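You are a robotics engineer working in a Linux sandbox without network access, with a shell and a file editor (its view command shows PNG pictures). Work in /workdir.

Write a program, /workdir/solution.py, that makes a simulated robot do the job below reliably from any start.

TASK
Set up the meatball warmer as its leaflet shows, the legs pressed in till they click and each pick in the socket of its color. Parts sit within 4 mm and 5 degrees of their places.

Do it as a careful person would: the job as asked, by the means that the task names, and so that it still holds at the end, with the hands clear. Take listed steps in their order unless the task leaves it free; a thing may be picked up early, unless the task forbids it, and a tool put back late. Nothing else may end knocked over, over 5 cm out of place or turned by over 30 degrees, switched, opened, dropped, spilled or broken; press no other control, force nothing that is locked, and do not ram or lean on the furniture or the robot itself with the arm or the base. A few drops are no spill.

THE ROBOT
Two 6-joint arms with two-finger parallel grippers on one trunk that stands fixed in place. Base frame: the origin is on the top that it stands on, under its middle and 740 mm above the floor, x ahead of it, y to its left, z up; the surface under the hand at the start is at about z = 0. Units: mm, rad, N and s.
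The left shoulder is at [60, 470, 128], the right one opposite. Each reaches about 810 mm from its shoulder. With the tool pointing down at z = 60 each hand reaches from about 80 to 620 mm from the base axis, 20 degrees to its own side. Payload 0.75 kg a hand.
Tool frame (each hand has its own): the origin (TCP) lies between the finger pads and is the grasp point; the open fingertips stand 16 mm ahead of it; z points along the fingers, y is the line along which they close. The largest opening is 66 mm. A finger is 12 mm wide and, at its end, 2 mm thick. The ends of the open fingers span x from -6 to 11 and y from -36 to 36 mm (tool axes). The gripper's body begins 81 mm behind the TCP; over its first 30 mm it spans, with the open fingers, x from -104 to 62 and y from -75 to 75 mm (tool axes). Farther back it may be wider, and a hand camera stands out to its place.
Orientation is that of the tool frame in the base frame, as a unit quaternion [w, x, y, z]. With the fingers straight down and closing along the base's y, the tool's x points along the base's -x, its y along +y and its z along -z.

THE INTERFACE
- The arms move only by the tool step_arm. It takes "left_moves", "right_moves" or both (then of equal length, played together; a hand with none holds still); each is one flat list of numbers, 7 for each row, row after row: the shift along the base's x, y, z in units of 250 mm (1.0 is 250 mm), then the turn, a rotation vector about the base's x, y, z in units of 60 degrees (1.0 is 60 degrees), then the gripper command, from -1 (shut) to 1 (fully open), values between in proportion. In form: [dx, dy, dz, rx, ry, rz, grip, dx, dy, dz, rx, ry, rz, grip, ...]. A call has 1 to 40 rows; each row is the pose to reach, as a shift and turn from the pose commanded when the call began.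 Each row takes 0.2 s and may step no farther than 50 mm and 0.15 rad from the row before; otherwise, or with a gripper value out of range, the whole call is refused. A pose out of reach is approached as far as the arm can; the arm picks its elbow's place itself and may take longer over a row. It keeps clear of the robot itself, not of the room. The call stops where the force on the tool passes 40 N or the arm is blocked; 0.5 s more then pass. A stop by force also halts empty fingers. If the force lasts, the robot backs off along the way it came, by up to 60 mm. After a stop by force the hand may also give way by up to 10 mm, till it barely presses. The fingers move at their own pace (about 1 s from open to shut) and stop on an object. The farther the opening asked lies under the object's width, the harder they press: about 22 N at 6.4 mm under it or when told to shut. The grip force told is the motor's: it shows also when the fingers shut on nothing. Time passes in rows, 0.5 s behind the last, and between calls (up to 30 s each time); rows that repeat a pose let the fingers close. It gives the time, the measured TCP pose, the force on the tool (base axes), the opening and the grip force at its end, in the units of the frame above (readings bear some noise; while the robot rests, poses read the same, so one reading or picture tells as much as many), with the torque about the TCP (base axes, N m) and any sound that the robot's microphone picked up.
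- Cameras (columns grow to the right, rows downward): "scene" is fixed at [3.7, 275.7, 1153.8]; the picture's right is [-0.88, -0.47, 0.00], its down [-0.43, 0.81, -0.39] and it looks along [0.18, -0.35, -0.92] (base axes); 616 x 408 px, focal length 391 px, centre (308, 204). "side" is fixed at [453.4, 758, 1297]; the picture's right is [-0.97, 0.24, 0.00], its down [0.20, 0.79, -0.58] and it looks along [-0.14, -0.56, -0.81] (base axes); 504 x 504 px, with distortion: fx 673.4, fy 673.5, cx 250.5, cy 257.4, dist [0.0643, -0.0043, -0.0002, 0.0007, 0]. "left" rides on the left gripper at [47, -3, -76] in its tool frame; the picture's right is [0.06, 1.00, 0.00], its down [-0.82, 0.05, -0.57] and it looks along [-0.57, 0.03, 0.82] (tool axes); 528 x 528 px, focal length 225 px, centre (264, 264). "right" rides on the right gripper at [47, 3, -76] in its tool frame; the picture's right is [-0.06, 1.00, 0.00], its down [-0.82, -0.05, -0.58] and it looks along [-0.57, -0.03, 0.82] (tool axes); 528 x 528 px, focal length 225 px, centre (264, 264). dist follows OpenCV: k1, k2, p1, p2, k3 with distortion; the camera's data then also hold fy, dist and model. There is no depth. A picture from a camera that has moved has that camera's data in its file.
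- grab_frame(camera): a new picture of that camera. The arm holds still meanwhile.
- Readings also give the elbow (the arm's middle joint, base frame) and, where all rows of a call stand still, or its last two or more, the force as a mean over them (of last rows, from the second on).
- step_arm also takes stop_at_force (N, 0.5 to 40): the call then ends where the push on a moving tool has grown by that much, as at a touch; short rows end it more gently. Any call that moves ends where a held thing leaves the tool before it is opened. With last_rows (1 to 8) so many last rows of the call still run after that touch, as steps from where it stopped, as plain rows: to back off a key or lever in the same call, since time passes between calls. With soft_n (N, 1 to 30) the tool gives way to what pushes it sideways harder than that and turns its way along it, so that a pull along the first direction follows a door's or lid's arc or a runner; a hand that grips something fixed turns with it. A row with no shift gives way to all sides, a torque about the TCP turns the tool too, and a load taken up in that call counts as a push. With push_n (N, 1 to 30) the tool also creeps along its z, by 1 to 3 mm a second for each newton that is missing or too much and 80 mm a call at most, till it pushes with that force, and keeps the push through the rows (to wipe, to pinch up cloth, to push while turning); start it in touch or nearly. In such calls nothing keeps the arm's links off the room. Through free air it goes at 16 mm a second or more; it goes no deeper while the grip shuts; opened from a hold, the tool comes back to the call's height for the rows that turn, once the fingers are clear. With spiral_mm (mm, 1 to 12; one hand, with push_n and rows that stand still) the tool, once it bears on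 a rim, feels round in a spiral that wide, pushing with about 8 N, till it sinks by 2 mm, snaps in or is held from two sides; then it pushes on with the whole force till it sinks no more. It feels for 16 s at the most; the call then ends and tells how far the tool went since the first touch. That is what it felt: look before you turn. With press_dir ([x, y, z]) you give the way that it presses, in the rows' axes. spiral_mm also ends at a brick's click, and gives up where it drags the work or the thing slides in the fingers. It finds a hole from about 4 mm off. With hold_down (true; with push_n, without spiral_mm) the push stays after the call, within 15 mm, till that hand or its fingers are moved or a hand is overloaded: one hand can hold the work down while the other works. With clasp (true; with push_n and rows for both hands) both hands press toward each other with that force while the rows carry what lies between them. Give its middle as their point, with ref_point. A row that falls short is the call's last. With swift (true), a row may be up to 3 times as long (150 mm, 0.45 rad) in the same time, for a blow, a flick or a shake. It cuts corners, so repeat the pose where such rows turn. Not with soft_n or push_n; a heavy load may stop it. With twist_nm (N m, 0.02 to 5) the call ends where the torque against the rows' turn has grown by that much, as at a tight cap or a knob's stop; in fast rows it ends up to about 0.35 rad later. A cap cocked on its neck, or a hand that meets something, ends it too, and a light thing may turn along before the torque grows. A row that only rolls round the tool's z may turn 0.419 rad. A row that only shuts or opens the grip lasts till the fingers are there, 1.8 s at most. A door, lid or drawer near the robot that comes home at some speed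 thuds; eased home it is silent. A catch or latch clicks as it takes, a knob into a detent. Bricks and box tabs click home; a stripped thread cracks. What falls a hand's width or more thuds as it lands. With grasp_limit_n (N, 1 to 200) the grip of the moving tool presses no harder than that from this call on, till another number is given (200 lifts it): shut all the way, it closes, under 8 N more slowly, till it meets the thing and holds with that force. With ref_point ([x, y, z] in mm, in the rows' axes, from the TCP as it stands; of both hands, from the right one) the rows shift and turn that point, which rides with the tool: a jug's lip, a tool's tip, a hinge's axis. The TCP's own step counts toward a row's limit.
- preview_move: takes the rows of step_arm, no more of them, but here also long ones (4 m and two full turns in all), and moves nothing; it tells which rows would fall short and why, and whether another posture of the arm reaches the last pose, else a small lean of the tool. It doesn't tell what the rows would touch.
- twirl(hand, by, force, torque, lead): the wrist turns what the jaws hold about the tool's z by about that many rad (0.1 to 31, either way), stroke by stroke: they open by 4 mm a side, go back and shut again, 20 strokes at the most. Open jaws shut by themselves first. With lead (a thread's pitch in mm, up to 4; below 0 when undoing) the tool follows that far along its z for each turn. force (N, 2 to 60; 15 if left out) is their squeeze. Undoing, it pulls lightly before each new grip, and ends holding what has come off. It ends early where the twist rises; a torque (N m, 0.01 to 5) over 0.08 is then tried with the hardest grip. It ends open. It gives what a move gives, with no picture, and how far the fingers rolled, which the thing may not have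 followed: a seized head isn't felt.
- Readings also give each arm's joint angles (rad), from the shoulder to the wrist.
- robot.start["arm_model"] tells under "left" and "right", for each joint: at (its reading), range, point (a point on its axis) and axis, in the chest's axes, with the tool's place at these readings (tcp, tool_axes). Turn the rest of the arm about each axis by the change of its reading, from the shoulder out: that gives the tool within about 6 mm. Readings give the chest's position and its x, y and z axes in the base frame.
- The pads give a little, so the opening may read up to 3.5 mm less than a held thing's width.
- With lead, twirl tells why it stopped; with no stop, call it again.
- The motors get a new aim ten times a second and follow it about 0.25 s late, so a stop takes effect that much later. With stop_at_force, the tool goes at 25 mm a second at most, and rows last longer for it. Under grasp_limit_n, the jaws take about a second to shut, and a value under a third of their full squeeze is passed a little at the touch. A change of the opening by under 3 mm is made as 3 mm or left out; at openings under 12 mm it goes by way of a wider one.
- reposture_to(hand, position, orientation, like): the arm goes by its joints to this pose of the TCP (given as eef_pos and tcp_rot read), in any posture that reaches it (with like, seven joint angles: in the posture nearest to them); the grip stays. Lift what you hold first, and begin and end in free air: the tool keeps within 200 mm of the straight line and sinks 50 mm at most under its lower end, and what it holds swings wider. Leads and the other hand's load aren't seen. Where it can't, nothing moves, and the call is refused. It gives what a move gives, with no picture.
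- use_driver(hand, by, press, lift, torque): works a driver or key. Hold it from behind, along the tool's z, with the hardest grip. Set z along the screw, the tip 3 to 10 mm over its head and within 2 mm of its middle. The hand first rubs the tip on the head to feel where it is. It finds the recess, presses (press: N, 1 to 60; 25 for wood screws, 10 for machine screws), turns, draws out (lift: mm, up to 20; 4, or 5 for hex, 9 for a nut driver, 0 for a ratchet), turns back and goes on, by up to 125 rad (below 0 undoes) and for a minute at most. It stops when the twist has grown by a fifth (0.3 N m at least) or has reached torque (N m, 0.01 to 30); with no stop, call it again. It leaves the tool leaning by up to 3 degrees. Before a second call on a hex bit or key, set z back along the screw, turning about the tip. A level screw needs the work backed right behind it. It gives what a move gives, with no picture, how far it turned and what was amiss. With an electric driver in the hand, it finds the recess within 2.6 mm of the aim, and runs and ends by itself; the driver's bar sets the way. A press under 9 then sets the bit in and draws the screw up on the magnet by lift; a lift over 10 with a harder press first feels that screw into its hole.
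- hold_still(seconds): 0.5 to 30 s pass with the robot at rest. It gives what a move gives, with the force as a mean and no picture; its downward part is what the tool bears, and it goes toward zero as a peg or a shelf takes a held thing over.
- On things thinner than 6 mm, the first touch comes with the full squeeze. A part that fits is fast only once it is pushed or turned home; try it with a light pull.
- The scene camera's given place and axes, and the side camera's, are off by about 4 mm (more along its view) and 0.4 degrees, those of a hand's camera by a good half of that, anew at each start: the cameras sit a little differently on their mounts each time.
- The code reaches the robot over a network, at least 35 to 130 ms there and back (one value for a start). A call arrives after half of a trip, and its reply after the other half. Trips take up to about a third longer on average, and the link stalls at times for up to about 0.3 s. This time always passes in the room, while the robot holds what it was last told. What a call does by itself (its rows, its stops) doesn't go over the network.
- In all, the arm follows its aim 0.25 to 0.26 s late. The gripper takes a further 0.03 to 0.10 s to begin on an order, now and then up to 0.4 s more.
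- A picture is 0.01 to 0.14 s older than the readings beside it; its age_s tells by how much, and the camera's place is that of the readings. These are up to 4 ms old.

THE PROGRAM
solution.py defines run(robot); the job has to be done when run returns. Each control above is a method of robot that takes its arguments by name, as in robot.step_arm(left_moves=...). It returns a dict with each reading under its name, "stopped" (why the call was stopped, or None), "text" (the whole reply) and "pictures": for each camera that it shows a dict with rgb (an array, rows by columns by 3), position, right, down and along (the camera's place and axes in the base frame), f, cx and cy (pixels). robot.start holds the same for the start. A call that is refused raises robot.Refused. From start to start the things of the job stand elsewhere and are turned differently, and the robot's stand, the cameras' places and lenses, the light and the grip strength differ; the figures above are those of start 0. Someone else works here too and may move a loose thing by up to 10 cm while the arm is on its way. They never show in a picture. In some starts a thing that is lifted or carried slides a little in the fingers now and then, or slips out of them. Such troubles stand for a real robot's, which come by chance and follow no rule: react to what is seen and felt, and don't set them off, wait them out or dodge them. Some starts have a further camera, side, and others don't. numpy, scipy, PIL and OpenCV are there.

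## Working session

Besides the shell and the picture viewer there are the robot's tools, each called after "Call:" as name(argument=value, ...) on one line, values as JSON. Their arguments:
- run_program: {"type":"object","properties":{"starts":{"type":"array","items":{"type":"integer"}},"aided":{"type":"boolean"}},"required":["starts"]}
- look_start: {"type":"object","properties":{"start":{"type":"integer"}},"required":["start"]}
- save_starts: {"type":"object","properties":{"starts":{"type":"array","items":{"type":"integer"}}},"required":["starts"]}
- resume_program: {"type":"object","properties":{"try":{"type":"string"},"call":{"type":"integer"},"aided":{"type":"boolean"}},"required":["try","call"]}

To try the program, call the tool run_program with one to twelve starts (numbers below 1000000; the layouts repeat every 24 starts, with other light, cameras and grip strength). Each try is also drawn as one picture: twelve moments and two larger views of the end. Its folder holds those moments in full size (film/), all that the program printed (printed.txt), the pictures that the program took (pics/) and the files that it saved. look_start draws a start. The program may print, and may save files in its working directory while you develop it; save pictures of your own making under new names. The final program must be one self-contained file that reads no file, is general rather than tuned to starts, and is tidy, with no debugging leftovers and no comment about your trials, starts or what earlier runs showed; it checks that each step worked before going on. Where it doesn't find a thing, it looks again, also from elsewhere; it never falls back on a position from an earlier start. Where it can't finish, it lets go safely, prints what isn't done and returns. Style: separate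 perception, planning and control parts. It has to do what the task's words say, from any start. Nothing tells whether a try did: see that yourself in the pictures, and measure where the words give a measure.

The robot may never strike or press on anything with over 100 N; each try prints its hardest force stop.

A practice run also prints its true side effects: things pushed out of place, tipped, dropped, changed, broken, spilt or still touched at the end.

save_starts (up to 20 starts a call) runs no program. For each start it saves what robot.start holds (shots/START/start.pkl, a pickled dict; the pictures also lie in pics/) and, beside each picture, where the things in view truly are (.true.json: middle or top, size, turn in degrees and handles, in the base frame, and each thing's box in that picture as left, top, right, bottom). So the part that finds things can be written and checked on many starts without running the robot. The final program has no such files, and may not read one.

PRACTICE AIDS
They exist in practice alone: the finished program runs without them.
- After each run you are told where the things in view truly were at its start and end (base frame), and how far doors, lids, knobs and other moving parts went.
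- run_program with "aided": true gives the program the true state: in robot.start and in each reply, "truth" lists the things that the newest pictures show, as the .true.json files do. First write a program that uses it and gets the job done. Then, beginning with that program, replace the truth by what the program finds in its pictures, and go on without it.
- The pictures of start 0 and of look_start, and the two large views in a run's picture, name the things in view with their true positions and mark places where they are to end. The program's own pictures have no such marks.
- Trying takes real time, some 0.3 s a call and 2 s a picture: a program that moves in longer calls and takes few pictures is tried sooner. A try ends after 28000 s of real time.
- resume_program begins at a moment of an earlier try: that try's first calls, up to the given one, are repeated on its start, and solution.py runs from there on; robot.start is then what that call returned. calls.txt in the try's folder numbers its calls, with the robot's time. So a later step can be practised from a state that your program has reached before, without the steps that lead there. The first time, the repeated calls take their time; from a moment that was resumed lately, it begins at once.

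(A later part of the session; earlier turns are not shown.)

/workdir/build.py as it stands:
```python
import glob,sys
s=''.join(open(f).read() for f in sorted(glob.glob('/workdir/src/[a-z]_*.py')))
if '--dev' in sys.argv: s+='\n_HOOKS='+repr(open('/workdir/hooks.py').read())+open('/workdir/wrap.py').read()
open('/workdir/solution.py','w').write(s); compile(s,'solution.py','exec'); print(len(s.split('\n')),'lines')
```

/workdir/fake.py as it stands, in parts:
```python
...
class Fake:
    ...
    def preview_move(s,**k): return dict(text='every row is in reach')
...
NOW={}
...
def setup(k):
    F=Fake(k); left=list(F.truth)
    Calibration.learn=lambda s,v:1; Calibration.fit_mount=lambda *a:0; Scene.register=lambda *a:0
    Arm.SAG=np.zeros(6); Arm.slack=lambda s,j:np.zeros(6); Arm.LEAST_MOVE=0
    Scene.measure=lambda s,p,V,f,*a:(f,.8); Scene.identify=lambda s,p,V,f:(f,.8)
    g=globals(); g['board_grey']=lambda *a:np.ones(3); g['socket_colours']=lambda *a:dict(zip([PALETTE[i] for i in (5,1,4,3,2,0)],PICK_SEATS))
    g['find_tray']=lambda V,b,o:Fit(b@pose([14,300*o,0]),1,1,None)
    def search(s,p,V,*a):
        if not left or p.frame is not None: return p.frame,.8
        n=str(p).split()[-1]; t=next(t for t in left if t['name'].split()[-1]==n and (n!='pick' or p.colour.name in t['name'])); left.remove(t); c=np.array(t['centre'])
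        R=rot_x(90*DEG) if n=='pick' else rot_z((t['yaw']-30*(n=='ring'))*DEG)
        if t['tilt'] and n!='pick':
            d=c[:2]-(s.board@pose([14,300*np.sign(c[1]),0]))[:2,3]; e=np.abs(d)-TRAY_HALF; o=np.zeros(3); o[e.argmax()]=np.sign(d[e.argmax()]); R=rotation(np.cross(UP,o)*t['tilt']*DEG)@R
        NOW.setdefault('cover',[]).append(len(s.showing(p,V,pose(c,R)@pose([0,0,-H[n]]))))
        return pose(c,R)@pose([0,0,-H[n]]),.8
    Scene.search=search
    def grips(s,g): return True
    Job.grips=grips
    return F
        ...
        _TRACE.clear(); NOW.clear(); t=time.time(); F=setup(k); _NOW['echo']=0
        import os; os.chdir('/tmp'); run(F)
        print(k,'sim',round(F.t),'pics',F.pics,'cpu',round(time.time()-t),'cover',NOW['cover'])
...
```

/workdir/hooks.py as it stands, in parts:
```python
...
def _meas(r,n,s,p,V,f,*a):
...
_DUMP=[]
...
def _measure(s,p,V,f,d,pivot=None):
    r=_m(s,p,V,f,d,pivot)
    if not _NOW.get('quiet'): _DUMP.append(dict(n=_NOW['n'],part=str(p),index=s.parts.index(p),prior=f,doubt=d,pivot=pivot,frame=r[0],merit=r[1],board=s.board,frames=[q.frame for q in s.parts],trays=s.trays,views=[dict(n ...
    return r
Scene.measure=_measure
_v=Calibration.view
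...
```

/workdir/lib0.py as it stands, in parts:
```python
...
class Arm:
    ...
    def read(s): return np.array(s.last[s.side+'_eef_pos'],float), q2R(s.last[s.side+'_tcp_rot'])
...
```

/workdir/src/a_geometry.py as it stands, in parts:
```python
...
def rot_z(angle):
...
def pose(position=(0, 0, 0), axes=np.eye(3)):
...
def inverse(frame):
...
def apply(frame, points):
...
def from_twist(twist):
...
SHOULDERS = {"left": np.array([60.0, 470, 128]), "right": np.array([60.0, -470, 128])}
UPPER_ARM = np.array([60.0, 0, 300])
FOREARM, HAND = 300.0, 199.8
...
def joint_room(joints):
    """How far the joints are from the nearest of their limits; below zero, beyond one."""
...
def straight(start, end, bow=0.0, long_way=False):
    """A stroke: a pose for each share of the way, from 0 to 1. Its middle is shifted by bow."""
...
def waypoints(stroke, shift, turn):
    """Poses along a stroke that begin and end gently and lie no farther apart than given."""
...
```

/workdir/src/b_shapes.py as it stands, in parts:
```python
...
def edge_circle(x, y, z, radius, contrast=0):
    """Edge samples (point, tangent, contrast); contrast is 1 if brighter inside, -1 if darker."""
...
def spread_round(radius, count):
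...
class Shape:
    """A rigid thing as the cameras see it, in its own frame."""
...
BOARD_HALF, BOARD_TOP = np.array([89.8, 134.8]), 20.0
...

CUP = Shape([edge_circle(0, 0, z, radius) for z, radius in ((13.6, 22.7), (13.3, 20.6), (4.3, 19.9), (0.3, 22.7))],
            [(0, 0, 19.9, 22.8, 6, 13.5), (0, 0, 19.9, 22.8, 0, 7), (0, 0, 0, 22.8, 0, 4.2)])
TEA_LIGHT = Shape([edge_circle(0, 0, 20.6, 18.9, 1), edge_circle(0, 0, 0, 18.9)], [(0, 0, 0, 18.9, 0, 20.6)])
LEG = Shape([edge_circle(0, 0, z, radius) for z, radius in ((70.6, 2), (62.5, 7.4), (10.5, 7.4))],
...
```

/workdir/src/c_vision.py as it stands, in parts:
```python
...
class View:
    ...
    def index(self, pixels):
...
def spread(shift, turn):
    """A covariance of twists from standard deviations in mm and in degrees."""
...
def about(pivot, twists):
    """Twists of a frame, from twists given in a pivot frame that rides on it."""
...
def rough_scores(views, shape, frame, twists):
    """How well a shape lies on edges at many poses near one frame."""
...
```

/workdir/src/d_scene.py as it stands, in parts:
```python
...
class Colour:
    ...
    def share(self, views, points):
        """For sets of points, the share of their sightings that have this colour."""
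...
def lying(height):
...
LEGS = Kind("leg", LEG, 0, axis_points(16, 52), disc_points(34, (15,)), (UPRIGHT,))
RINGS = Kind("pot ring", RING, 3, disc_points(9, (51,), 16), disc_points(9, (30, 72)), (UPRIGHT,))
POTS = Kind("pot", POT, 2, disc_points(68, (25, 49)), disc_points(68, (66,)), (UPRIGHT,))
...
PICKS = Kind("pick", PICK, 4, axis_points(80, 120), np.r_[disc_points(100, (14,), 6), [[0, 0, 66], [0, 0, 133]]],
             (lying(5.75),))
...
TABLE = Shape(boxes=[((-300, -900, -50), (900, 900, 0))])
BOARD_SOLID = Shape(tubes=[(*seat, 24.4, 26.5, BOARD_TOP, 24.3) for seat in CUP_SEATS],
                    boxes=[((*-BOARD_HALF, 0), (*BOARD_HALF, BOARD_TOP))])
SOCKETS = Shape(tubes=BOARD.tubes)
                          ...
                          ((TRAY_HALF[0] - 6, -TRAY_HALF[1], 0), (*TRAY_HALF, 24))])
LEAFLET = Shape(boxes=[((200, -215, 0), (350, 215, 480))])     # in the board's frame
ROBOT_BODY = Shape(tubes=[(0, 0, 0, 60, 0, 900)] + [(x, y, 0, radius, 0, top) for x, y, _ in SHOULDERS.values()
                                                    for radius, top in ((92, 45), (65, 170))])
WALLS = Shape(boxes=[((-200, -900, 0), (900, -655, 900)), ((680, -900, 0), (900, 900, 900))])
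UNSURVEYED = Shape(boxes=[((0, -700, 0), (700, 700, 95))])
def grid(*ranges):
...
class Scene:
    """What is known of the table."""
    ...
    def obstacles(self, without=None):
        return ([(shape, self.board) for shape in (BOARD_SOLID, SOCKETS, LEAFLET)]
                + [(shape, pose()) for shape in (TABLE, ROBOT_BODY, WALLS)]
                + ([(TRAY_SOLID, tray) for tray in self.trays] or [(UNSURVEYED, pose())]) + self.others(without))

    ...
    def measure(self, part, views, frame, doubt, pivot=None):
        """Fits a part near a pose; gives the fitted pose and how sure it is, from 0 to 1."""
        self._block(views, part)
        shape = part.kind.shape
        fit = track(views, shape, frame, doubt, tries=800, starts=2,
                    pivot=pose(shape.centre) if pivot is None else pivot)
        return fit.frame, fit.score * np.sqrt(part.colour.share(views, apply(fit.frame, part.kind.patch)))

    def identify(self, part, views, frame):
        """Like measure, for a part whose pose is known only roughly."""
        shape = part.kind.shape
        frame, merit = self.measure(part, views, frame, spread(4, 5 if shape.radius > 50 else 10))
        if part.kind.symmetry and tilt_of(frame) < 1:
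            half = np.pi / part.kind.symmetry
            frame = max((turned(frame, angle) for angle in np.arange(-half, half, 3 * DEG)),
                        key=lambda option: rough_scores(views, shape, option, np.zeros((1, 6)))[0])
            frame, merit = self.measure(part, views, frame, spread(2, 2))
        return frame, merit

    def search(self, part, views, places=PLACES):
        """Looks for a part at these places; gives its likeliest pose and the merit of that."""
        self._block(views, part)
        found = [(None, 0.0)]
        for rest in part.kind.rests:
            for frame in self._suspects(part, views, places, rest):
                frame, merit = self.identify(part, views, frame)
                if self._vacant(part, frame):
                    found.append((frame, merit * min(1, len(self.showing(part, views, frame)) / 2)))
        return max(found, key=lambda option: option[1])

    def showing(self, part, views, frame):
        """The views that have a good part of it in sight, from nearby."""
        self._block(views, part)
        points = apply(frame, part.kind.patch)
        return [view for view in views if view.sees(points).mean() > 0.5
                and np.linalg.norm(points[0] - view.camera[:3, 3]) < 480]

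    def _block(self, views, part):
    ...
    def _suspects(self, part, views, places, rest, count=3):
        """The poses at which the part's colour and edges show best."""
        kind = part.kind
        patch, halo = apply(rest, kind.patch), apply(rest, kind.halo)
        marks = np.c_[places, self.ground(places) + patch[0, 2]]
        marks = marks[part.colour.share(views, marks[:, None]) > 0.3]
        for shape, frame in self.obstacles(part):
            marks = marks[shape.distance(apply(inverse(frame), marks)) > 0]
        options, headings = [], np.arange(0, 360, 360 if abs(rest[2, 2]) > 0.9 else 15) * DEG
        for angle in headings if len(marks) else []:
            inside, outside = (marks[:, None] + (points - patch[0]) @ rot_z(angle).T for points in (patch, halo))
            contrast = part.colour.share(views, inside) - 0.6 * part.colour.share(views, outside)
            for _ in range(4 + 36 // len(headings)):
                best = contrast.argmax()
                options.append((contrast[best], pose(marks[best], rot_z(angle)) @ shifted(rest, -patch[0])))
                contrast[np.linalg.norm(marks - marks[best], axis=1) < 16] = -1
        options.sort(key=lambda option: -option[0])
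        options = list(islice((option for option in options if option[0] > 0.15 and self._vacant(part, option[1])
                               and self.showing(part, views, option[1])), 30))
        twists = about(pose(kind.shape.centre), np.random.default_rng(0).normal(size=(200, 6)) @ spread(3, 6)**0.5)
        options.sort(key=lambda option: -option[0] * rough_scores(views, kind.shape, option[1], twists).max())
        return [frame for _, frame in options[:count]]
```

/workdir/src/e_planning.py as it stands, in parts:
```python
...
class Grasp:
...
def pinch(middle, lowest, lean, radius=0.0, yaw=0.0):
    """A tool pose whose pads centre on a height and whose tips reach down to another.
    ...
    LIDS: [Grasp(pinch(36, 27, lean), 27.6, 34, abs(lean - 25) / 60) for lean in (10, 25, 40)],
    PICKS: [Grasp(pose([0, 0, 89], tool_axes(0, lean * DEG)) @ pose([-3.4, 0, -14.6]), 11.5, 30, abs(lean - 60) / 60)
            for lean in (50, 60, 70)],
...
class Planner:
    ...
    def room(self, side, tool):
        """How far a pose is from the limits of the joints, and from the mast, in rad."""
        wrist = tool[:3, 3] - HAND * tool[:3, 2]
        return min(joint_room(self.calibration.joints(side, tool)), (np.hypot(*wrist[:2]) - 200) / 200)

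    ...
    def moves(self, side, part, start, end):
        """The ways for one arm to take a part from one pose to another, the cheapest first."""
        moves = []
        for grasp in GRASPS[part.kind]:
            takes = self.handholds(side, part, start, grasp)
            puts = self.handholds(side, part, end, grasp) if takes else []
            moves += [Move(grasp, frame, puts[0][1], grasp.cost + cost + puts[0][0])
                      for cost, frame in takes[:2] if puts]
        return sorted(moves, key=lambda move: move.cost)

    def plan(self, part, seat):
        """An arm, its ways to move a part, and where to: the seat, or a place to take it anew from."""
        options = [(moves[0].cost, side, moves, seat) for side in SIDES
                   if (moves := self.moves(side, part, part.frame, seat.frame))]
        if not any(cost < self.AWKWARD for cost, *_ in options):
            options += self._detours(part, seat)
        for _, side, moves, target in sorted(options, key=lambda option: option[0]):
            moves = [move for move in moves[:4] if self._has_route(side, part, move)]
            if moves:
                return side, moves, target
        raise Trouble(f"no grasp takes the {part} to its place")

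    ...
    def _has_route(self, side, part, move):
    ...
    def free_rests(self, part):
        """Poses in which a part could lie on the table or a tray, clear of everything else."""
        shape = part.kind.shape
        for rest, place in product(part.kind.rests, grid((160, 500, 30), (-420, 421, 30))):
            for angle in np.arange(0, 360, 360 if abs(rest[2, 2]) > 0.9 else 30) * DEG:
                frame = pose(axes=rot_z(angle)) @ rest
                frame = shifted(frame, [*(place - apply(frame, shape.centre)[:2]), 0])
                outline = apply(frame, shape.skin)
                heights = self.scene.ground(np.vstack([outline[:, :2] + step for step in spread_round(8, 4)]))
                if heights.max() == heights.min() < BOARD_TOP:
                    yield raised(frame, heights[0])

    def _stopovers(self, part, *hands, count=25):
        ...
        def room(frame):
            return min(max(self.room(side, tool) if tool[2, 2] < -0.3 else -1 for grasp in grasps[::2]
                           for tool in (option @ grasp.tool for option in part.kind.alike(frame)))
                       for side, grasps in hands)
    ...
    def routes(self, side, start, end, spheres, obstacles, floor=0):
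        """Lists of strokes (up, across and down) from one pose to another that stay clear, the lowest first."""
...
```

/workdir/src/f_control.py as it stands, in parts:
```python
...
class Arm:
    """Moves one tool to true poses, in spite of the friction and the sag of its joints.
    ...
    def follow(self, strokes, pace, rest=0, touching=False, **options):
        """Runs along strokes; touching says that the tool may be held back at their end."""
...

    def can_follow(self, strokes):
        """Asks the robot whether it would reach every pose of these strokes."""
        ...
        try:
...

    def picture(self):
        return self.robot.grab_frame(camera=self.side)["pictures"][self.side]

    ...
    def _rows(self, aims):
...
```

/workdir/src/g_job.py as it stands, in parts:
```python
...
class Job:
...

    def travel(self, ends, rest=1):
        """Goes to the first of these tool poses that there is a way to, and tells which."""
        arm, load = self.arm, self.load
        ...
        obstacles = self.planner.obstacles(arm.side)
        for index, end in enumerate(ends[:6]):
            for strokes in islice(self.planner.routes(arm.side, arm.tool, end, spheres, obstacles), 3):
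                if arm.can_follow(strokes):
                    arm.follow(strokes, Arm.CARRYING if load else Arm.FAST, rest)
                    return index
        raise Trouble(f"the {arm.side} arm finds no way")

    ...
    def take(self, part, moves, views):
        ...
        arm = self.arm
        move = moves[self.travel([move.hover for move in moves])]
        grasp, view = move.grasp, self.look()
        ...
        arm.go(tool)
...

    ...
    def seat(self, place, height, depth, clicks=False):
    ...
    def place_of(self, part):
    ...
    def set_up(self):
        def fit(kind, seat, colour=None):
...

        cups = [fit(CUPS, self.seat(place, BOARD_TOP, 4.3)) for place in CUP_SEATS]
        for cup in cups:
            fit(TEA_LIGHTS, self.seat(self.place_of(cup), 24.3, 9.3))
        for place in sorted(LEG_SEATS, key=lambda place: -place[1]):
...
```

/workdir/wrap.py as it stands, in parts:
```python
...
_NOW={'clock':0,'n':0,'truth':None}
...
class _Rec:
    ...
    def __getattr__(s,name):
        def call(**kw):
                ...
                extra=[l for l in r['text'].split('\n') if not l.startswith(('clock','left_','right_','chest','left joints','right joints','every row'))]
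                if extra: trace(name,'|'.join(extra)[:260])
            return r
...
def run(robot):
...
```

View /workdir/tmp/m.png

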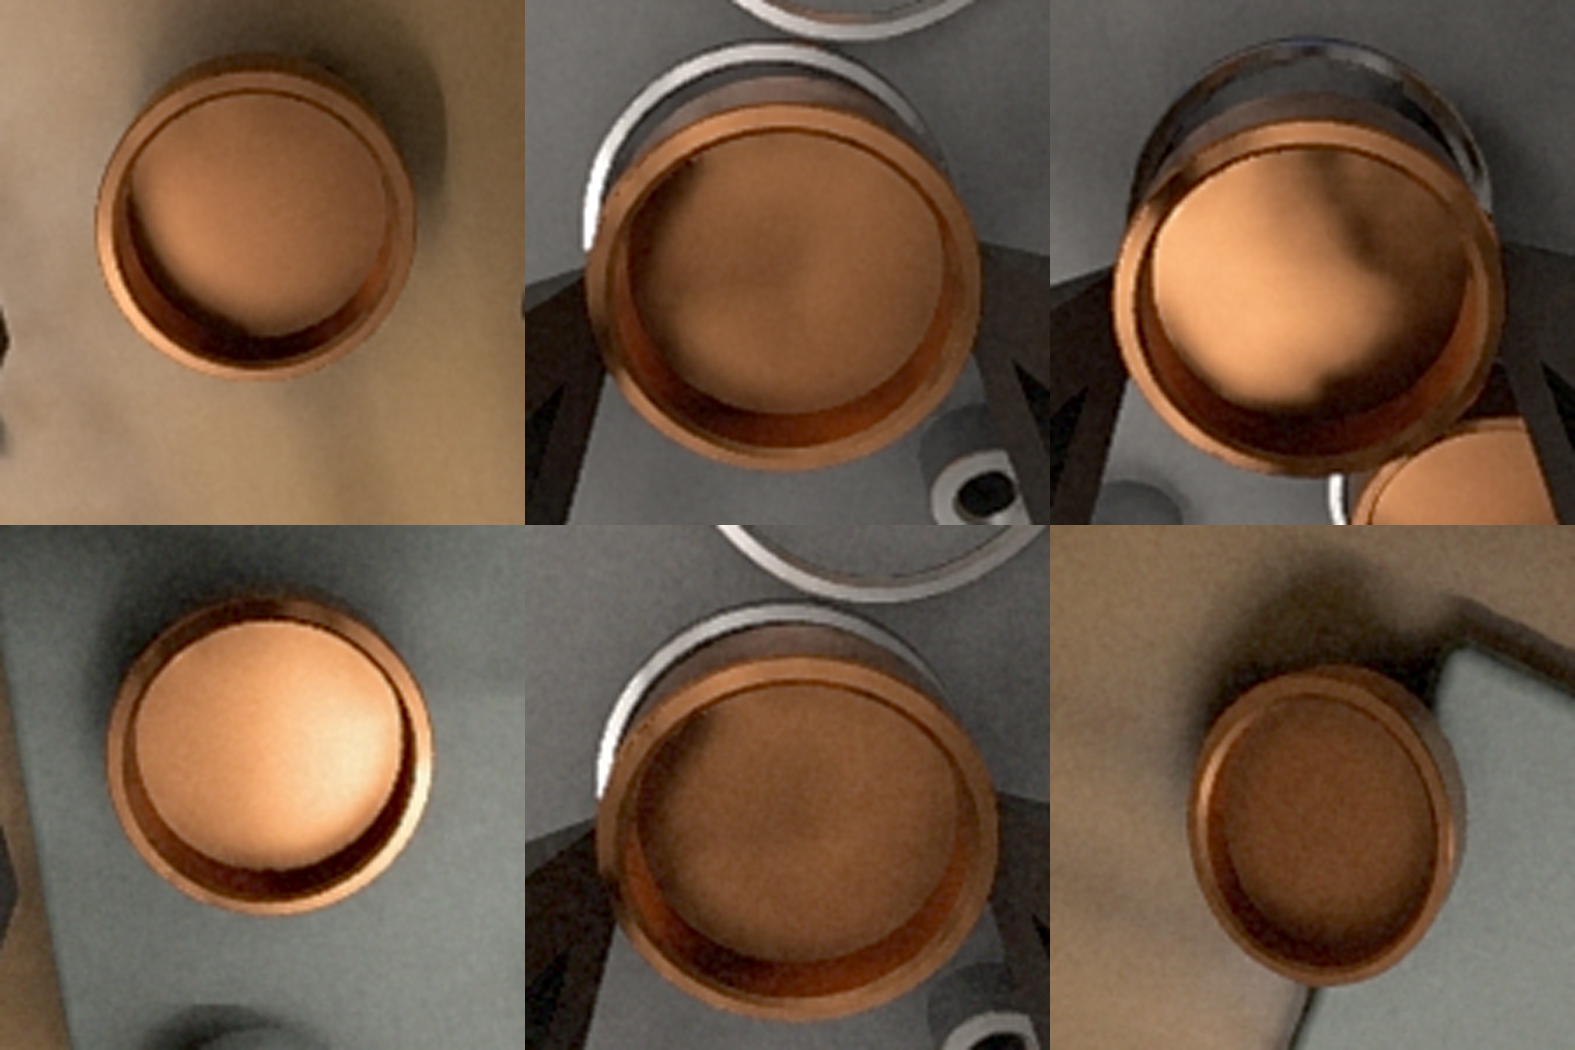

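```bash
cd /workdir; python3 - <<'E'
def sub(f,*pairs):
    s=open(f).read()
    for a,b in pairs:
        assert a in s,(f,a); s=s.replace(a,b)
    open(f,'w').write(s)
open('ed.py','w').write('''def sub(f,*pairs):
    f='/workdir/'+f; s=open(f).read()
    for a,b in pairs:
        assert a in s,(f,a); s=s.replace(a,b)
    open(f,'w').write(s)
def span(f,a,b,new):
    f='/workdir/'+f; s=open(f).read(); i=s.index(a); j=s.index(b,i) if b else len(s); open(f,'w').write(s[:i]+new+s[j:])
''')
from ed import *
sub('src/b_shapes.py',("((13.6, 22.7), (13.3, 20.6), (4.3, 19.9), (0.3, 22.7))","((13.6, 22.9), (11.5, 19.9), (4.3, 19.9), (0.3, 22.8))"),("edge_circle(0, 0, 20.6, 18.9, 1)","edge_circle(0, 0, 20.6, 18.9)"))
sub('src/d_scene.py',
("WALLS = Shape(boxes=[((-200, -900, 0), (900, -655, 900)), ((680, -900, 0), (900, 900, 900))])","WALLS = Shape(boxes=[((-900, -900, 0), (900, RIGHT_WALL, 900)), ((380, -900, 0), (900, 900, 900))])"),
("LEAFLET = Shape(boxes=[((200, -215, 0), (350, 215, 480))])     # in the board's frame","# The leaflet and the walls, in the board's frame.\nRIGHT_WALL = -624.0\nLEAFLET = Shape(boxes=[((200, -215, 0), (350, 215, 480))])"),
("(BOARD_SOLID, SOCKETS, LEAFLET)]","(BOARD_SOLID, SOCKETS, LEAFLET, WALLS)]"),("(TABLE, ROBOT_BODY, WALLS)]","(TABLE, ROBOT_BODY)]"),
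("        return fit.frame, fit.score * np.sqrt(part.colour.share(views, apply(fit.frame, part.kind.patch)))","        return fit.frame, fit.score"),
("""gives the fitted pose and how sure it is, from 0 to 1.""","""gives the fitted pose and the share of its edges that showed."""),
("""                    found.append((frame, merit * min(1, len(self.showing(part, views, frame)) / 2)))""",
"""                    support = min(1, len(self.showing(part, views, frame)) / 2)
                    found.append((frame, merit * support * np.sqrt(self.colour_share(part, views, frame))))"""),
("""    def showing(self""","""    def colour_share(self, part, views, frame):
        return part.colour.share(views, apply(frame, part.kind.patch))

    def showing(self"""),
("""        frame, merit = self.measure(part, views, frame, spread(4, 5 if shape.radius > 50 else 10))
""","""        doubt, pivot = spread(3.5, 5 if shape.radius > 50 else 7), pose(shape.centre)
        leans = [np.r_[0, 0, 0, lean, 0] for lean in spread_round(doubt[3, 3]**0.5 * 2.5, 8)]
        seeds = [frame @ from_twist(twist) for twist in about(pivot, np.array(leans))]
        self._block(views, part)
        seeds = [frame] + self._likeliest(shape, views, seeds, np.ones(8))[:2]
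        frame, merit = max((self.measure(part, views, seed, doubt) for seed in seeds), key=lambda fit: fit[1])
"""),
)
span('src/d_scene.py',"        twists = about(pose(kind.shape.centre)",None,'''        return self._likeliest(kind.shape, views, *zip(*[option[::-1] for option in options]))[:count] if options else []

    @staticmethod
    def _likeliest(shape, views, frames, weights):
        """The frames, in the order of how well the shape lies on edges near them."""
        twists = about(pose(shape.centre), np.random.default_rng(0).normal(size=(200, 6)) @ spread(3, 5)**0.5)
        scores = [weight * rough_scores(views, shape, frame, twists).max() for frame, weight in zip(frames, weights)]
        return [frames[index] for index in np.argsort(scores)[::-1]]
''')
sub('src/d_scene.py',("np.r_[0, 0, 0, lean, 0]","np.r_[0, 0, 0, *lean, 0]"))
sub('src/e_planning.py',
('''        """How far a pose is from the limits of the joints, and from the mast, in rad."""
        wrist = tool[:3, 3] - HAND * tool[:3, 2]
        return min(joint_room(self.calibration.joints(side, tool)), (np.hypot(*wrist[:2]) - 200) / 200)''',
'''        """How far a pose keeps the joints from their limits, the wrist from the mast and the elbow from the wall."""
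        joints, board = self.calibration.joints(side, tool), self.scene.board
        wrist = tool[:3, 3] - HAND * tool[:3, 2]
        elbow = SHOULDERS[side] + rot_z(joints[0])[:, 0] * UPPER_ARM[2] * np.sin(joints[1])
        return min(joint_room(joints), (np.hypot(*wrist[:2]) - 200) / 200,
                   ((elbow - board[:3, 3]) @ board[:3, 1] - RIGHT_WALL - 45) / 100)'''),
("moves = [move for move in moves[:4] if self._has_route(side, part, move)]\n            if moves:\n","if any(self._has_route(side, part, move) for move in moves[:3]):\n"),
("for cost, frame in takes[:2] if puts]","for cost, frame in takes[:8:2] if puts]"),
)
sub('src/g_job.py',
('''    def travel(self, ends, rest=1):
        """Goes to the first of these tool poses that there is a way to, and tells which."""''','''    def travel(self, ends, rest=1, beyond=None):
        """Goes to the first of these tool poses that there is a way to, and on from to the pose beyond it."""'''),
('''        for index, end in enumerate(ends[:6]):
            for strokes in islice(self.planner.routes(arm.side, arm.tool, end, spheres, obstacles), 3):
                if arm.can_follow(strokes):
                    arm.follow(strokes, Arm.CARRYING if load else Arm.FAST, rest)
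                    return index
''','''        for index, end in enumerate(ends[:24]):
            onward = [straight(end, beyond[index])] if beyond else []
            for strokes in islice(self.planner.routes(arm.side, arm.tool, end, spheres, obstacles), 0, 9, 3):
                verdict = arm.preview(strokes + onward)
                if "short" not in verdict:
                    arm.follow(strokes, Arm.CARRYING if load else Arm.FAST, rest)
                    return index
                if "no clear posture" in verdict:
                    break
'''),
("self.travel([move.hover for move in moves])]","self.travel([move.hover for move in moves],\n                                 beyond=[move.start @ move.grasp.tool for move in moves])]"),
("self.seat(place, BOARD_TOP, 4.3)","self.seat(place, 21, 3.3)"),("self.place_of(cup), 24.3, 9.3","self.place_of(cup), 25.3, 9.3"),
)
span('src/f_control.py',"    def can_follow(","    def picture(",'''    def preview(self, strokes):
        """What the robot says about following these strokes."""
        tools = [tool for stroke in strokes for tool in waypoints(stroke, 80, 0.4)] or [self.tool]
        try:
            return self.robot.preview_move(**self._rows([self.calibration.joints(self.side, tool)
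                                                         for tool in tools[-40:]]))["text"]
        except self.robot.Refused:
            return ""

''')
s=open('hooks.py').read()
s+='''
_a=Job.assemble
def _assemble(s,p,seat):
    try: _a(s,p,seat)
    except Trouble as e:
        print('FAILED',e); p.placed=True
        if p.frame is None or p.kind in (LEGS,RINGS,POTS): raise
Job.assemble=_assemble
Job.ATTEMPTS=4
_i=Scene.identify
def _identify(s,p,V,f):
    q=_NOW.get('quiet'); _NOW['quiet']=1; r=_i(s,p,V,f); _NOW['quiet']=q
    if not q: _meas(r,0,s,p,V,f); _dump(s,p,V,f,None,None,r)
    return r
Scene.identify=_identify
'''
s=s.replace("""    if not _NOW.get('quiet'): _DUMP.append(""","""    if not _NOW.get('quiet'): _dump(s,p,V,f,d,pivot,r)
    return r
def _dump(s,p,V,f,d,pivot,r):
    _DUMP.append(""").replace("for v in V]))\n    return r\n","for v in V]))\n")
open('hooks.py','w').write(s)
sub('wrap.py',("'|'.join(extra)[:260])","'|'.join(extra)[:260 if name!='preview_move' else 110])"))
E
python3 build.py --dev; export OMP_NUM_THREADS=1 OPENBLAS_NUM_THREADS=1; (timeout 550 python3 fake.py 0 1 2 3 4 5 6 7 8 9 10 11 > tmp/a.txt 2>&1 & timeout 550 python3 fake.py 12 13 14 15 16 17 18 19 20 21 22 23 > tmp/b.txt 2>&1; wait); cat tmp/a.txt tmp/b.txt | grep -v "option [12]$" | cut -c1-170
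```

```text
1681 lines
the right arm finds no way
the right arm finds no way
the right arm finds no way
the right arm finds no way
FAILED the green pick is not in its place
the right arm finds no way
the right arm finds no way
the right arm finds no way
the right arm finds no way
FAILED the yellow pick is not in its place
0 sim 1029 pics 140 cpu 55 cover [3, 4, 5, 3, 5, 3, 5, 5, 5, 4, 7, 7, 5, 5, 7, 4]
 589  714.3 TROUBLE in travel the right arm finds no way
 589  714.3 TROUBLE in put the right arm finds no way
 610  744.2 TROUBLE in travel the right arm finds no way
 610  744.2 TROUBLE in put the right arm finds no way
 631  773.9 TROUBLE in travel the right arm finds no way
 631  773.9 TROUBLE in put the right arm finds no way
 652  803.6 TROUBLE in travel the right arm finds no way
 652  803.6 TROUBLE in put the right arm finds no way
 655  808.3 TROUBLE in assemble the green pick is not in its place
 673  832.5 TROUBLE in travel the right arm finds no way
 673  832.5 TROUBLE in put the right arm finds no way
 694  861.6 TROUBLE in travel the right arm finds no way
 694  861.6 TROUBLE in put the right arm finds no way
 715  890.7 TROUBLE in travel the right arm finds no way
 715  890.7 TROUBLE in put the right arm finds no way
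 736  919.8 TROUBLE in travel the right arm finds no way
 736  919.8 TROUBLE in put the right arm finds no way
 739  924.5 TROUBLE in assemble the yellow pick is not in its place
the right arm finds no way
the right arm finds no way
the right arm finds no way
the right arm finds no way
FAILED the yellow pick is not in its place
the right arm finds no way
the right arm finds no way
the right arm finds no way
the right arm finds no way
FAILED the red pick is not in its place
1 sim 1036 pics 142 cpu 58 cover [5, 5, 5, 3, 5, 3, 5, 5, 5, 4, 7, 7, 5, 5, 6, 4]
1475  822.1 TROUBLE in travel the right arm finds no way
1475  822.1 TROUBLE in put the right arm finds no way
1496  851.2 TROUBLE in travel the right arm finds no way
1496  851.2 TROUBLE in put the right arm finds no way
1517  880.3 TROUBLE in travel the right arm finds no way
1517  880.3 TROUBLE in put the right arm finds no way
1538  909.4 TROUBLE in travel the right arm finds no way
1538  909.4 TROUBLE in put the right arm finds no way
1541  914.1 TROUBLE in assemble the yellow pick is not in its place
1559  938.9 TROUBLE in travel the right arm finds no way
1559  938.9 TROUBLE in put the right arm finds no way
1580  968.2 TROUBLE in travel the right arm finds no way
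1580  968.2 TROUBLE in put the right arm finds no way
1601  997.5 TROUBLE in travel the right arm finds no way
1601  997.5 TROUBLE in put the right arm finds no way
1622 1026.8 TROUBLE in travel the right arm finds no way
1622 1026.8 TROUBLE in put the right arm finds no way
1625 1031.5 TROUBLE in assemble the red pick is not in its place
the right arm finds no way
the right arm finds no way
the right arm finds no way
the right arm finds no way
FAILED the green pick is not in its place
the right arm finds no way
the right arm finds no way
the right arm finds no way
the right arm finds no way
FAILED the yellow pick is not in its place
2 sim 1036 pics 140 cpu 53 cover [3, 4, 5, 3, 5, 3, 4, 5, 5, 4, 7, 7, 5, 5, 7, 4]
2216  721.1 TROUBLE in travel the right arm finds no way
2216  721.1 TROUBLE in put the right arm finds no way
2237  750.8 TROUBLE in travel the right arm finds no way
2237  750.8 TROUBLE in put the right arm finds no way
2258  780.5 TROUBLE in travel the right arm finds no way
2258  780.5 TROUBLE in put the right arm finds no way
2279  810.2 TROUBLE in travel the right arm finds no way
2279  810.2 TROUBLE in put the right arm finds no way
2282  814.9 TROUBLE in assemble the green pick is not in its place
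2300  838.9 TROUBLE in travel the right arm finds no way
2300  838.9 TROUBLE in put the right arm finds no way
2321  868.0 TROUBLE in travel the right arm finds no way
2321  868.0 TROUBLE in put the right arm finds no way
2342  897.1 TROUBLE in travel the right arm finds no way
2342  897.1 TROUBLE in put the right arm finds no way
2363  926.2 TROUBLE in travel the right arm finds no way
2363  926.2 TROUBLE in put the right arm finds no way
2366  930.9 TROUBLE in assemble the yellow pick is not in its place
the right arm finds no way
the right arm finds no way
the right arm finds no way
the right arm finds no way
FAILED the yellow pick is not in its place
3 sim 1024 pics 142 cpu 48 cover [4, 5, 3, 3, 5, 5, 5, 5, 4, 4, 6, 7, 6, 5, 7, 4]
3101  821.2 TROUBLE in travel the right arm finds no way
3101  821.2 TROUBLE in put the right arm finds no way
3122  850.5 TROUBLE in travel the right arm finds no way
3122  850.5 TROUBLE in put the right arm finds no way
3143  879.8 TROUBLE in travel the right arm finds no way
3143  879.8 TROUBLE in put the right arm finds no way
3164  909.1 TROUBLE in travel the right arm finds no way
3164  909.1 TROUBLE in put the right arm finds no way
3167  913.8 TROUBLE in assemble the yellow pick is not in its place
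no grasp takes the green pick to its place
no grasp takes the green pick to its place
no grasp takes the green pick to its place
no grasp takes the green pick to its place
FAILED the green pick is not in its place
no grasp takes the yellow pick to its place
no grasp takes the yellow pick to its place
no grasp takes the yellow pick to its place
no grasp takes the yellow pick to its place
FAILED the yellow pick is not in its place
no grasp takes the red pick to its place
no grasp takes the red pick to its place
no grasp takes the red pick to its place
no grasp takes the red pick to its place
FAILED the red pick is not in its place
4 sim 787 pics 130 cpu 35 cover [5, 4, 3, 2, 6, 4, 4, 3, 5, 5, 6, 5, 6, 5, 6, 4]
3824  706.4 TROUBLE in plan no grasp takes the green pick to its place
3830  713.4 TROUBLE in plan no grasp takes the green pick to its place
3836  720.4 TROUBLE in plan no grasp takes the green pick to its place
3842  727.4 TROUBLE in plan no grasp takes the green pick to its place
3842  727.4 TROUBLE in assemble the green pick is not in its place
3848  735.0 TROUBLE in plan no grasp takes the yellow pick to its place
3854  742.0 TROUBLE in plan no grasp takes the yellow pick to its place
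3860  749.0 TROUBLE in plan no grasp takes the yellow pick to its place
3866  756.0 TROUBLE in plan no grasp takes the yellow pick to its place
3866  756.0 TROUBLE in assemble the yellow pick is not in its place
3872  762.6 TROUBLE in plan no grasp takes the red pick to its place
3878  769.6 TROUBLE in plan no grasp takes the red pick to its place
3884  776.6 TROUBLE in plan no grasp takes the red pick to its place
3890  783.6 TROUBLE in plan no grasp takes the red pick to its place
3890  783.6 TROUBLE in assemble the red pick is not in its place
the right arm finds no way
the right arm finds no way
the right arm finds no way
the right arm finds no way
FAILED the yellow pick is not in its place
the right arm finds no way
the right arm finds no way
the right arm finds no way
the right arm finds no way
FAILED the red pick is not in its place
5 sim 1041 pics 142 cpu 54 cover [4, 5, 5, 3, 5, 3, 5, 5, 5, 4, 7, 7, 5, 5, 6, 4]
4557  826.3 TROUBLE in travel the right arm finds no way
4557  826.3 TROUBLE in put the right arm finds no way
4578  855.4 TROUBLE in travel the right arm finds no way
4578  855.4 TROUBLE in put the right arm finds no way
4599  884.5 TROUBLE in travel the right arm finds no way
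4599  884.5 TROUBLE in put the right arm finds no way
4620  913.6 TROUBLE in travel the right arm finds no way
4620  913.6 TROUBLE in put the right arm finds no way
4623  918.3 TROUBLE in assemble the yellow pick is not in its place
4641  943.1 TROUBLE in travel the right arm finds no way
4641  943.1 TROUBLE in put the right arm finds no way
4662  972.4 TROUBLE in travel the right arm finds no way
4662  972.4 TROUBLE in put the right arm finds no way
4683 1001.9 TROUBLE in travel the right arm finds no way
4683 1001.9 TROUBLE in put the right arm finds no way
4704 1031.4 TROUBLE in travel the right arm finds no way
4704 1031.4 TROUBLE in put the right arm finds no way
4707 1036.1 TROUBLE in assemble the red pick is not in its place
the right arm finds no way
the right arm finds no way
the right arm finds no waythe right arm finds no way
the right arm finds no way
the right arm finds no way
the right arm finds no way
FAILED the green pick is not in its place
the right arm finds no way
the right arm finds no way
the right arm finds no way
the right arm finds no way
FAILED the yellow pick is not in its place
12 sim 1032 pics 140 cpu 58 cover [3, 4, 5, 3, 5, 3, 5, 5, 5, 4, 7, 7, 5, 5, 7, 4]
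 587  719.5 TROUBLE in travel the right arm finds no way
 587  719.5 TROUBLE in put the right arm finds no way
 608  749.2 TROUBLE in travel the right arm finds no way
 608  749.2 TROUBLE in put the right arm finds no way
 629  778.9 TROUBLE in travel the right arm finds no way
 629  778.9 TROUBLE in put the right arm finds no way
 650  808.6 TROUBLE in travel the right arm finds no way
 650  808.6 TROUBLE in put the right arm finds no way
 653  813.3 TROUBLE in assemble the green pick is not in its place
 671  837.5 TROUBLE in travel the right arm finds no way
 671  837.5 TROUBLE in put the right arm finds no way
 692  866.6 TROUBLE in travel the right arm finds no way
 692  866.6 TROUBLE in put the right arm finds no way
 713  895.7 TROUBLE in travel the right arm finds no way
 713  895.7 TROUBLE in put the right arm finds no way
 734  924.8 TROUBLE in travel the right arm finds no way
 734  924.8 TROUBLE in put the right arm finds no way
 737  929.5 TROUBLE in assemble the yellow pick is not in its place
 744  939.0   plan right 5.60 grasp 0 to [250.  273.1  15.8] [-0. -1.  0.] q [-0.1  0.2  2.3  0.9  0.9  0.9]
the right arm finds no way
the right arm finds no way
the right arm finds no way
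the right arm finds no way
FAILED the yellow pick is not in its place
the right arm finds no way
the right arm finds no way
the right arm finds no way
the right arm finds no way
FAILED the red pick is not in its place
13 sim 1034 pics 140 cpu 55 cover [5, 4, 3, 3, 5, 3, 5, 5, 5, 4, 7, 7, 5, 5, 6, 4]
1466  819.6 TROUBLE in travel the right arm finds no way
1466  819.6 TROUBLE in put the right arm finds no way
1487  848.7 TROUBLE in travel the right arm finds no way
1487  848.7 TROUBLE in put the right arm finds no way
1508  877.8 TROUBLE in travel the right arm finds no way
1508  877.8 TROUBLE in put the right arm finds no way
1529  906.9 TROUBLE in travel the right arm finds no way
1529  906.9 TROUBLE in put the right arm finds no way
1532  911.6 TROUBLE in assemble the yellow pick is not in its place
1550  936.4 TROUBLE in travel the right arm finds no way
1550  936.4 TROUBLE in put the right arm finds no way
1571  965.9 TROUBLE in travel the right arm finds no way
1571  965.9 TROUBLE in put the right arm finds no way
1592  995.4 TROUBLE in travel the right arm finds no way
1592  995.4 TROUBLE in put the right arm finds no way
1613 1024.9 TROUBLE in travel the right arm finds no way
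1613 1024.9 TROUBLE in put the right arm finds no way
1616 1029.6 TROUBLE in assemble the red pick is not in its place
Not done: the left arm finds no way.
Traceback (most recent call last):
  File "/workdir/fake.py", line 57, in <module>
    print(k,'sim',round(F.t),'pics',F.pics,'cpu',round(time.time()-t),'cover',NOW['cover'])
                                                                              ~~~^^^^^^^^^
KeyError: 'cover'
```

```bash
cd /workdir; python3 - <<'E'
from ed import *
span('src/e_planning.py',"    PICKS: [Grasp(","}\n",'''    PICKS: [Grasp(inverse(lying(5.75)) @ pose([89, 0, 0]) @ pinch(6.5, 1.8, lean), 11.5, 30, abs(lean + 30) / 90)
            for lean in (-40, -30, -20, 0, 15, 30)],
''')
sub('src/e_planning.py',("for grasp in grasps[::2]","for grasp in grasps"),("grid((160, 500, 30), (-420, 421, 30))","grid((150, 500, 25), (-420, 421, 30))"))
span('fake.py',"        import os; os.chdir",None,'''        import os,io,contextlib; os.chdir('/tmp'); _NOW['n']=0
        with contextlib.redirect_stdout(io.StringIO()): run(F)
        P=[l.split() for l in _TRACE if ' plan ' in l and 'TROUBLE' not in l]
        print(k,'sim',round(F.t),'cpu',round(time.time()-t),'cover',min(NOW.get('cover',[0])),'plans',len(P),'max cost',max([float(p[4]) for p in P]+[0]),'options',sum('option' in l for l in _TRACE),[' '.join(p[4:11]) for p in P[13::2]][:2],flush=True)
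        for l in [l for l in _TRACE if any(w in l for w in ('TROUBLE','Traceback'))][:2]: print(l[:1500])
        if len(sys.argv)==2: print('\\n'.join(l for l in _TRACE if ' plan ' in l))
''')
sub('fake.py',("    Scene.search=search\n","    Scene.search=search; Scene._likeliest=None\n"))
open('/workdir/fakeall.sh','w').write('''cd /workdir; export OMP_NUM_THREADS=1 OPENBLAS_NUM_THREADS=1
(timeout 1500 python3 fake.py ${1:-0 1 2 3 4 5 6 7 8 9 10 11} > tmp/a.txt 2>&1 & timeout 1500 python3 fake.py ${2:-12 13 14 15 16 17 18 19 20 21 22 23} > tmp/b.txt 2>&1; wait); cat tmp/a.txt tmp/b.txt | cut -c1-200 | head -60
''')
E
python3 build.py --dev; bash fakeall.sh "0 4 8 1" "14 17 18 22"
```

```text
1681 lines
0 sim 780 cpu 65 cover 3 plans 13 max cost 2.79 options 0 []
 578  699.2 TROUBLE in plan no grasp takes the green pick to its place
 584  706.2 TROUBLE in plan no grasp takes the green pick to its place
4 sim 787 cpu 59 cover 2 plans 13 max cost 2.95 options 0 []
 578  706.4 TROUBLE in plan no grasp takes the green pick to its place
 584  713.4 TROUBLE in plan no grasp takes the green pick to its place
8 sim 786 cpu 68 cover 3 plans 13 max cost 2.79 options 0 []
 576  704.8 TROUBLE in plan no grasp takes the green pick to its place
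 582  711.8 TROUBLE in plan no grasp takes the green pick to its place
1 sim 781 cpu 52 cover 3 plans 13 max cost 2.8 options 0 []
 576  701.0 TROUBLE in plan no grasp takes the green pick to its place
 582  708.0 TROUBLE in plan no grasp takes the green pick to its place
14 sim 19 cpu 2 cover 0 plans 0 max cost 0 options 0 []
  14   14.3 TROUBLE in travel the left arm finds no way
  14   14.3 TROUBLE in calibrate the left arm finds no way
17 sim 779 cpu 64 cover 3 plans 13 max cost 2.8 options 0 []
 578  698.0 TROUBLE in plan no grasp takes the green pick to its place
 584  705.0 TROUBLE in plan no grasp takes the green pick to its place
18 sim 781 cpu 64 cover 2 plans 13 max cost 2.79 options 0 []
 576  700.4 TROUBLE in plan no grasp takes the green pick to its place
 582  707.4 TROUBLE in plan no grasp takes the green pick to its place
22 sim 786 cpu 63 cover 2 plans 13 max cost 2.8 options 0 []
 578  705.4 TROUBLE in plan no grasp takes the green pick to its place
 584  712.4 TROUBLE in plan no grasp takes the green pick to its place
```

```bash
cd /workdir && ls && wc -l src/*.py
```

```text
ba.py
ba2.py
ba3.py
build.py
cache8.py
col.py
det.py
det2.py
dev.py
dims.py
ed.py
edge.py
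exp1.py
fake.py
fakeall.sh
fing.py
hooks.py
kfit.py
kfit2.py
kin.py
lib0.py
pics
plot.py
replay.py
runs
shots
solution.py
src
start0
t1.py
t2.py
t3.py
t4.py
t5.py
t6.py
t7.py
tmp
tools.py
vis.py
wrap.py
  179 src/a_geometry.py
  208 src/b_shapes.py
  294 src/c_vision.py
  267 src/d_scene.py
  273 src/e_planning.py
  117 src/f_control.py
  293 src/g_job.py
 1631 total
```

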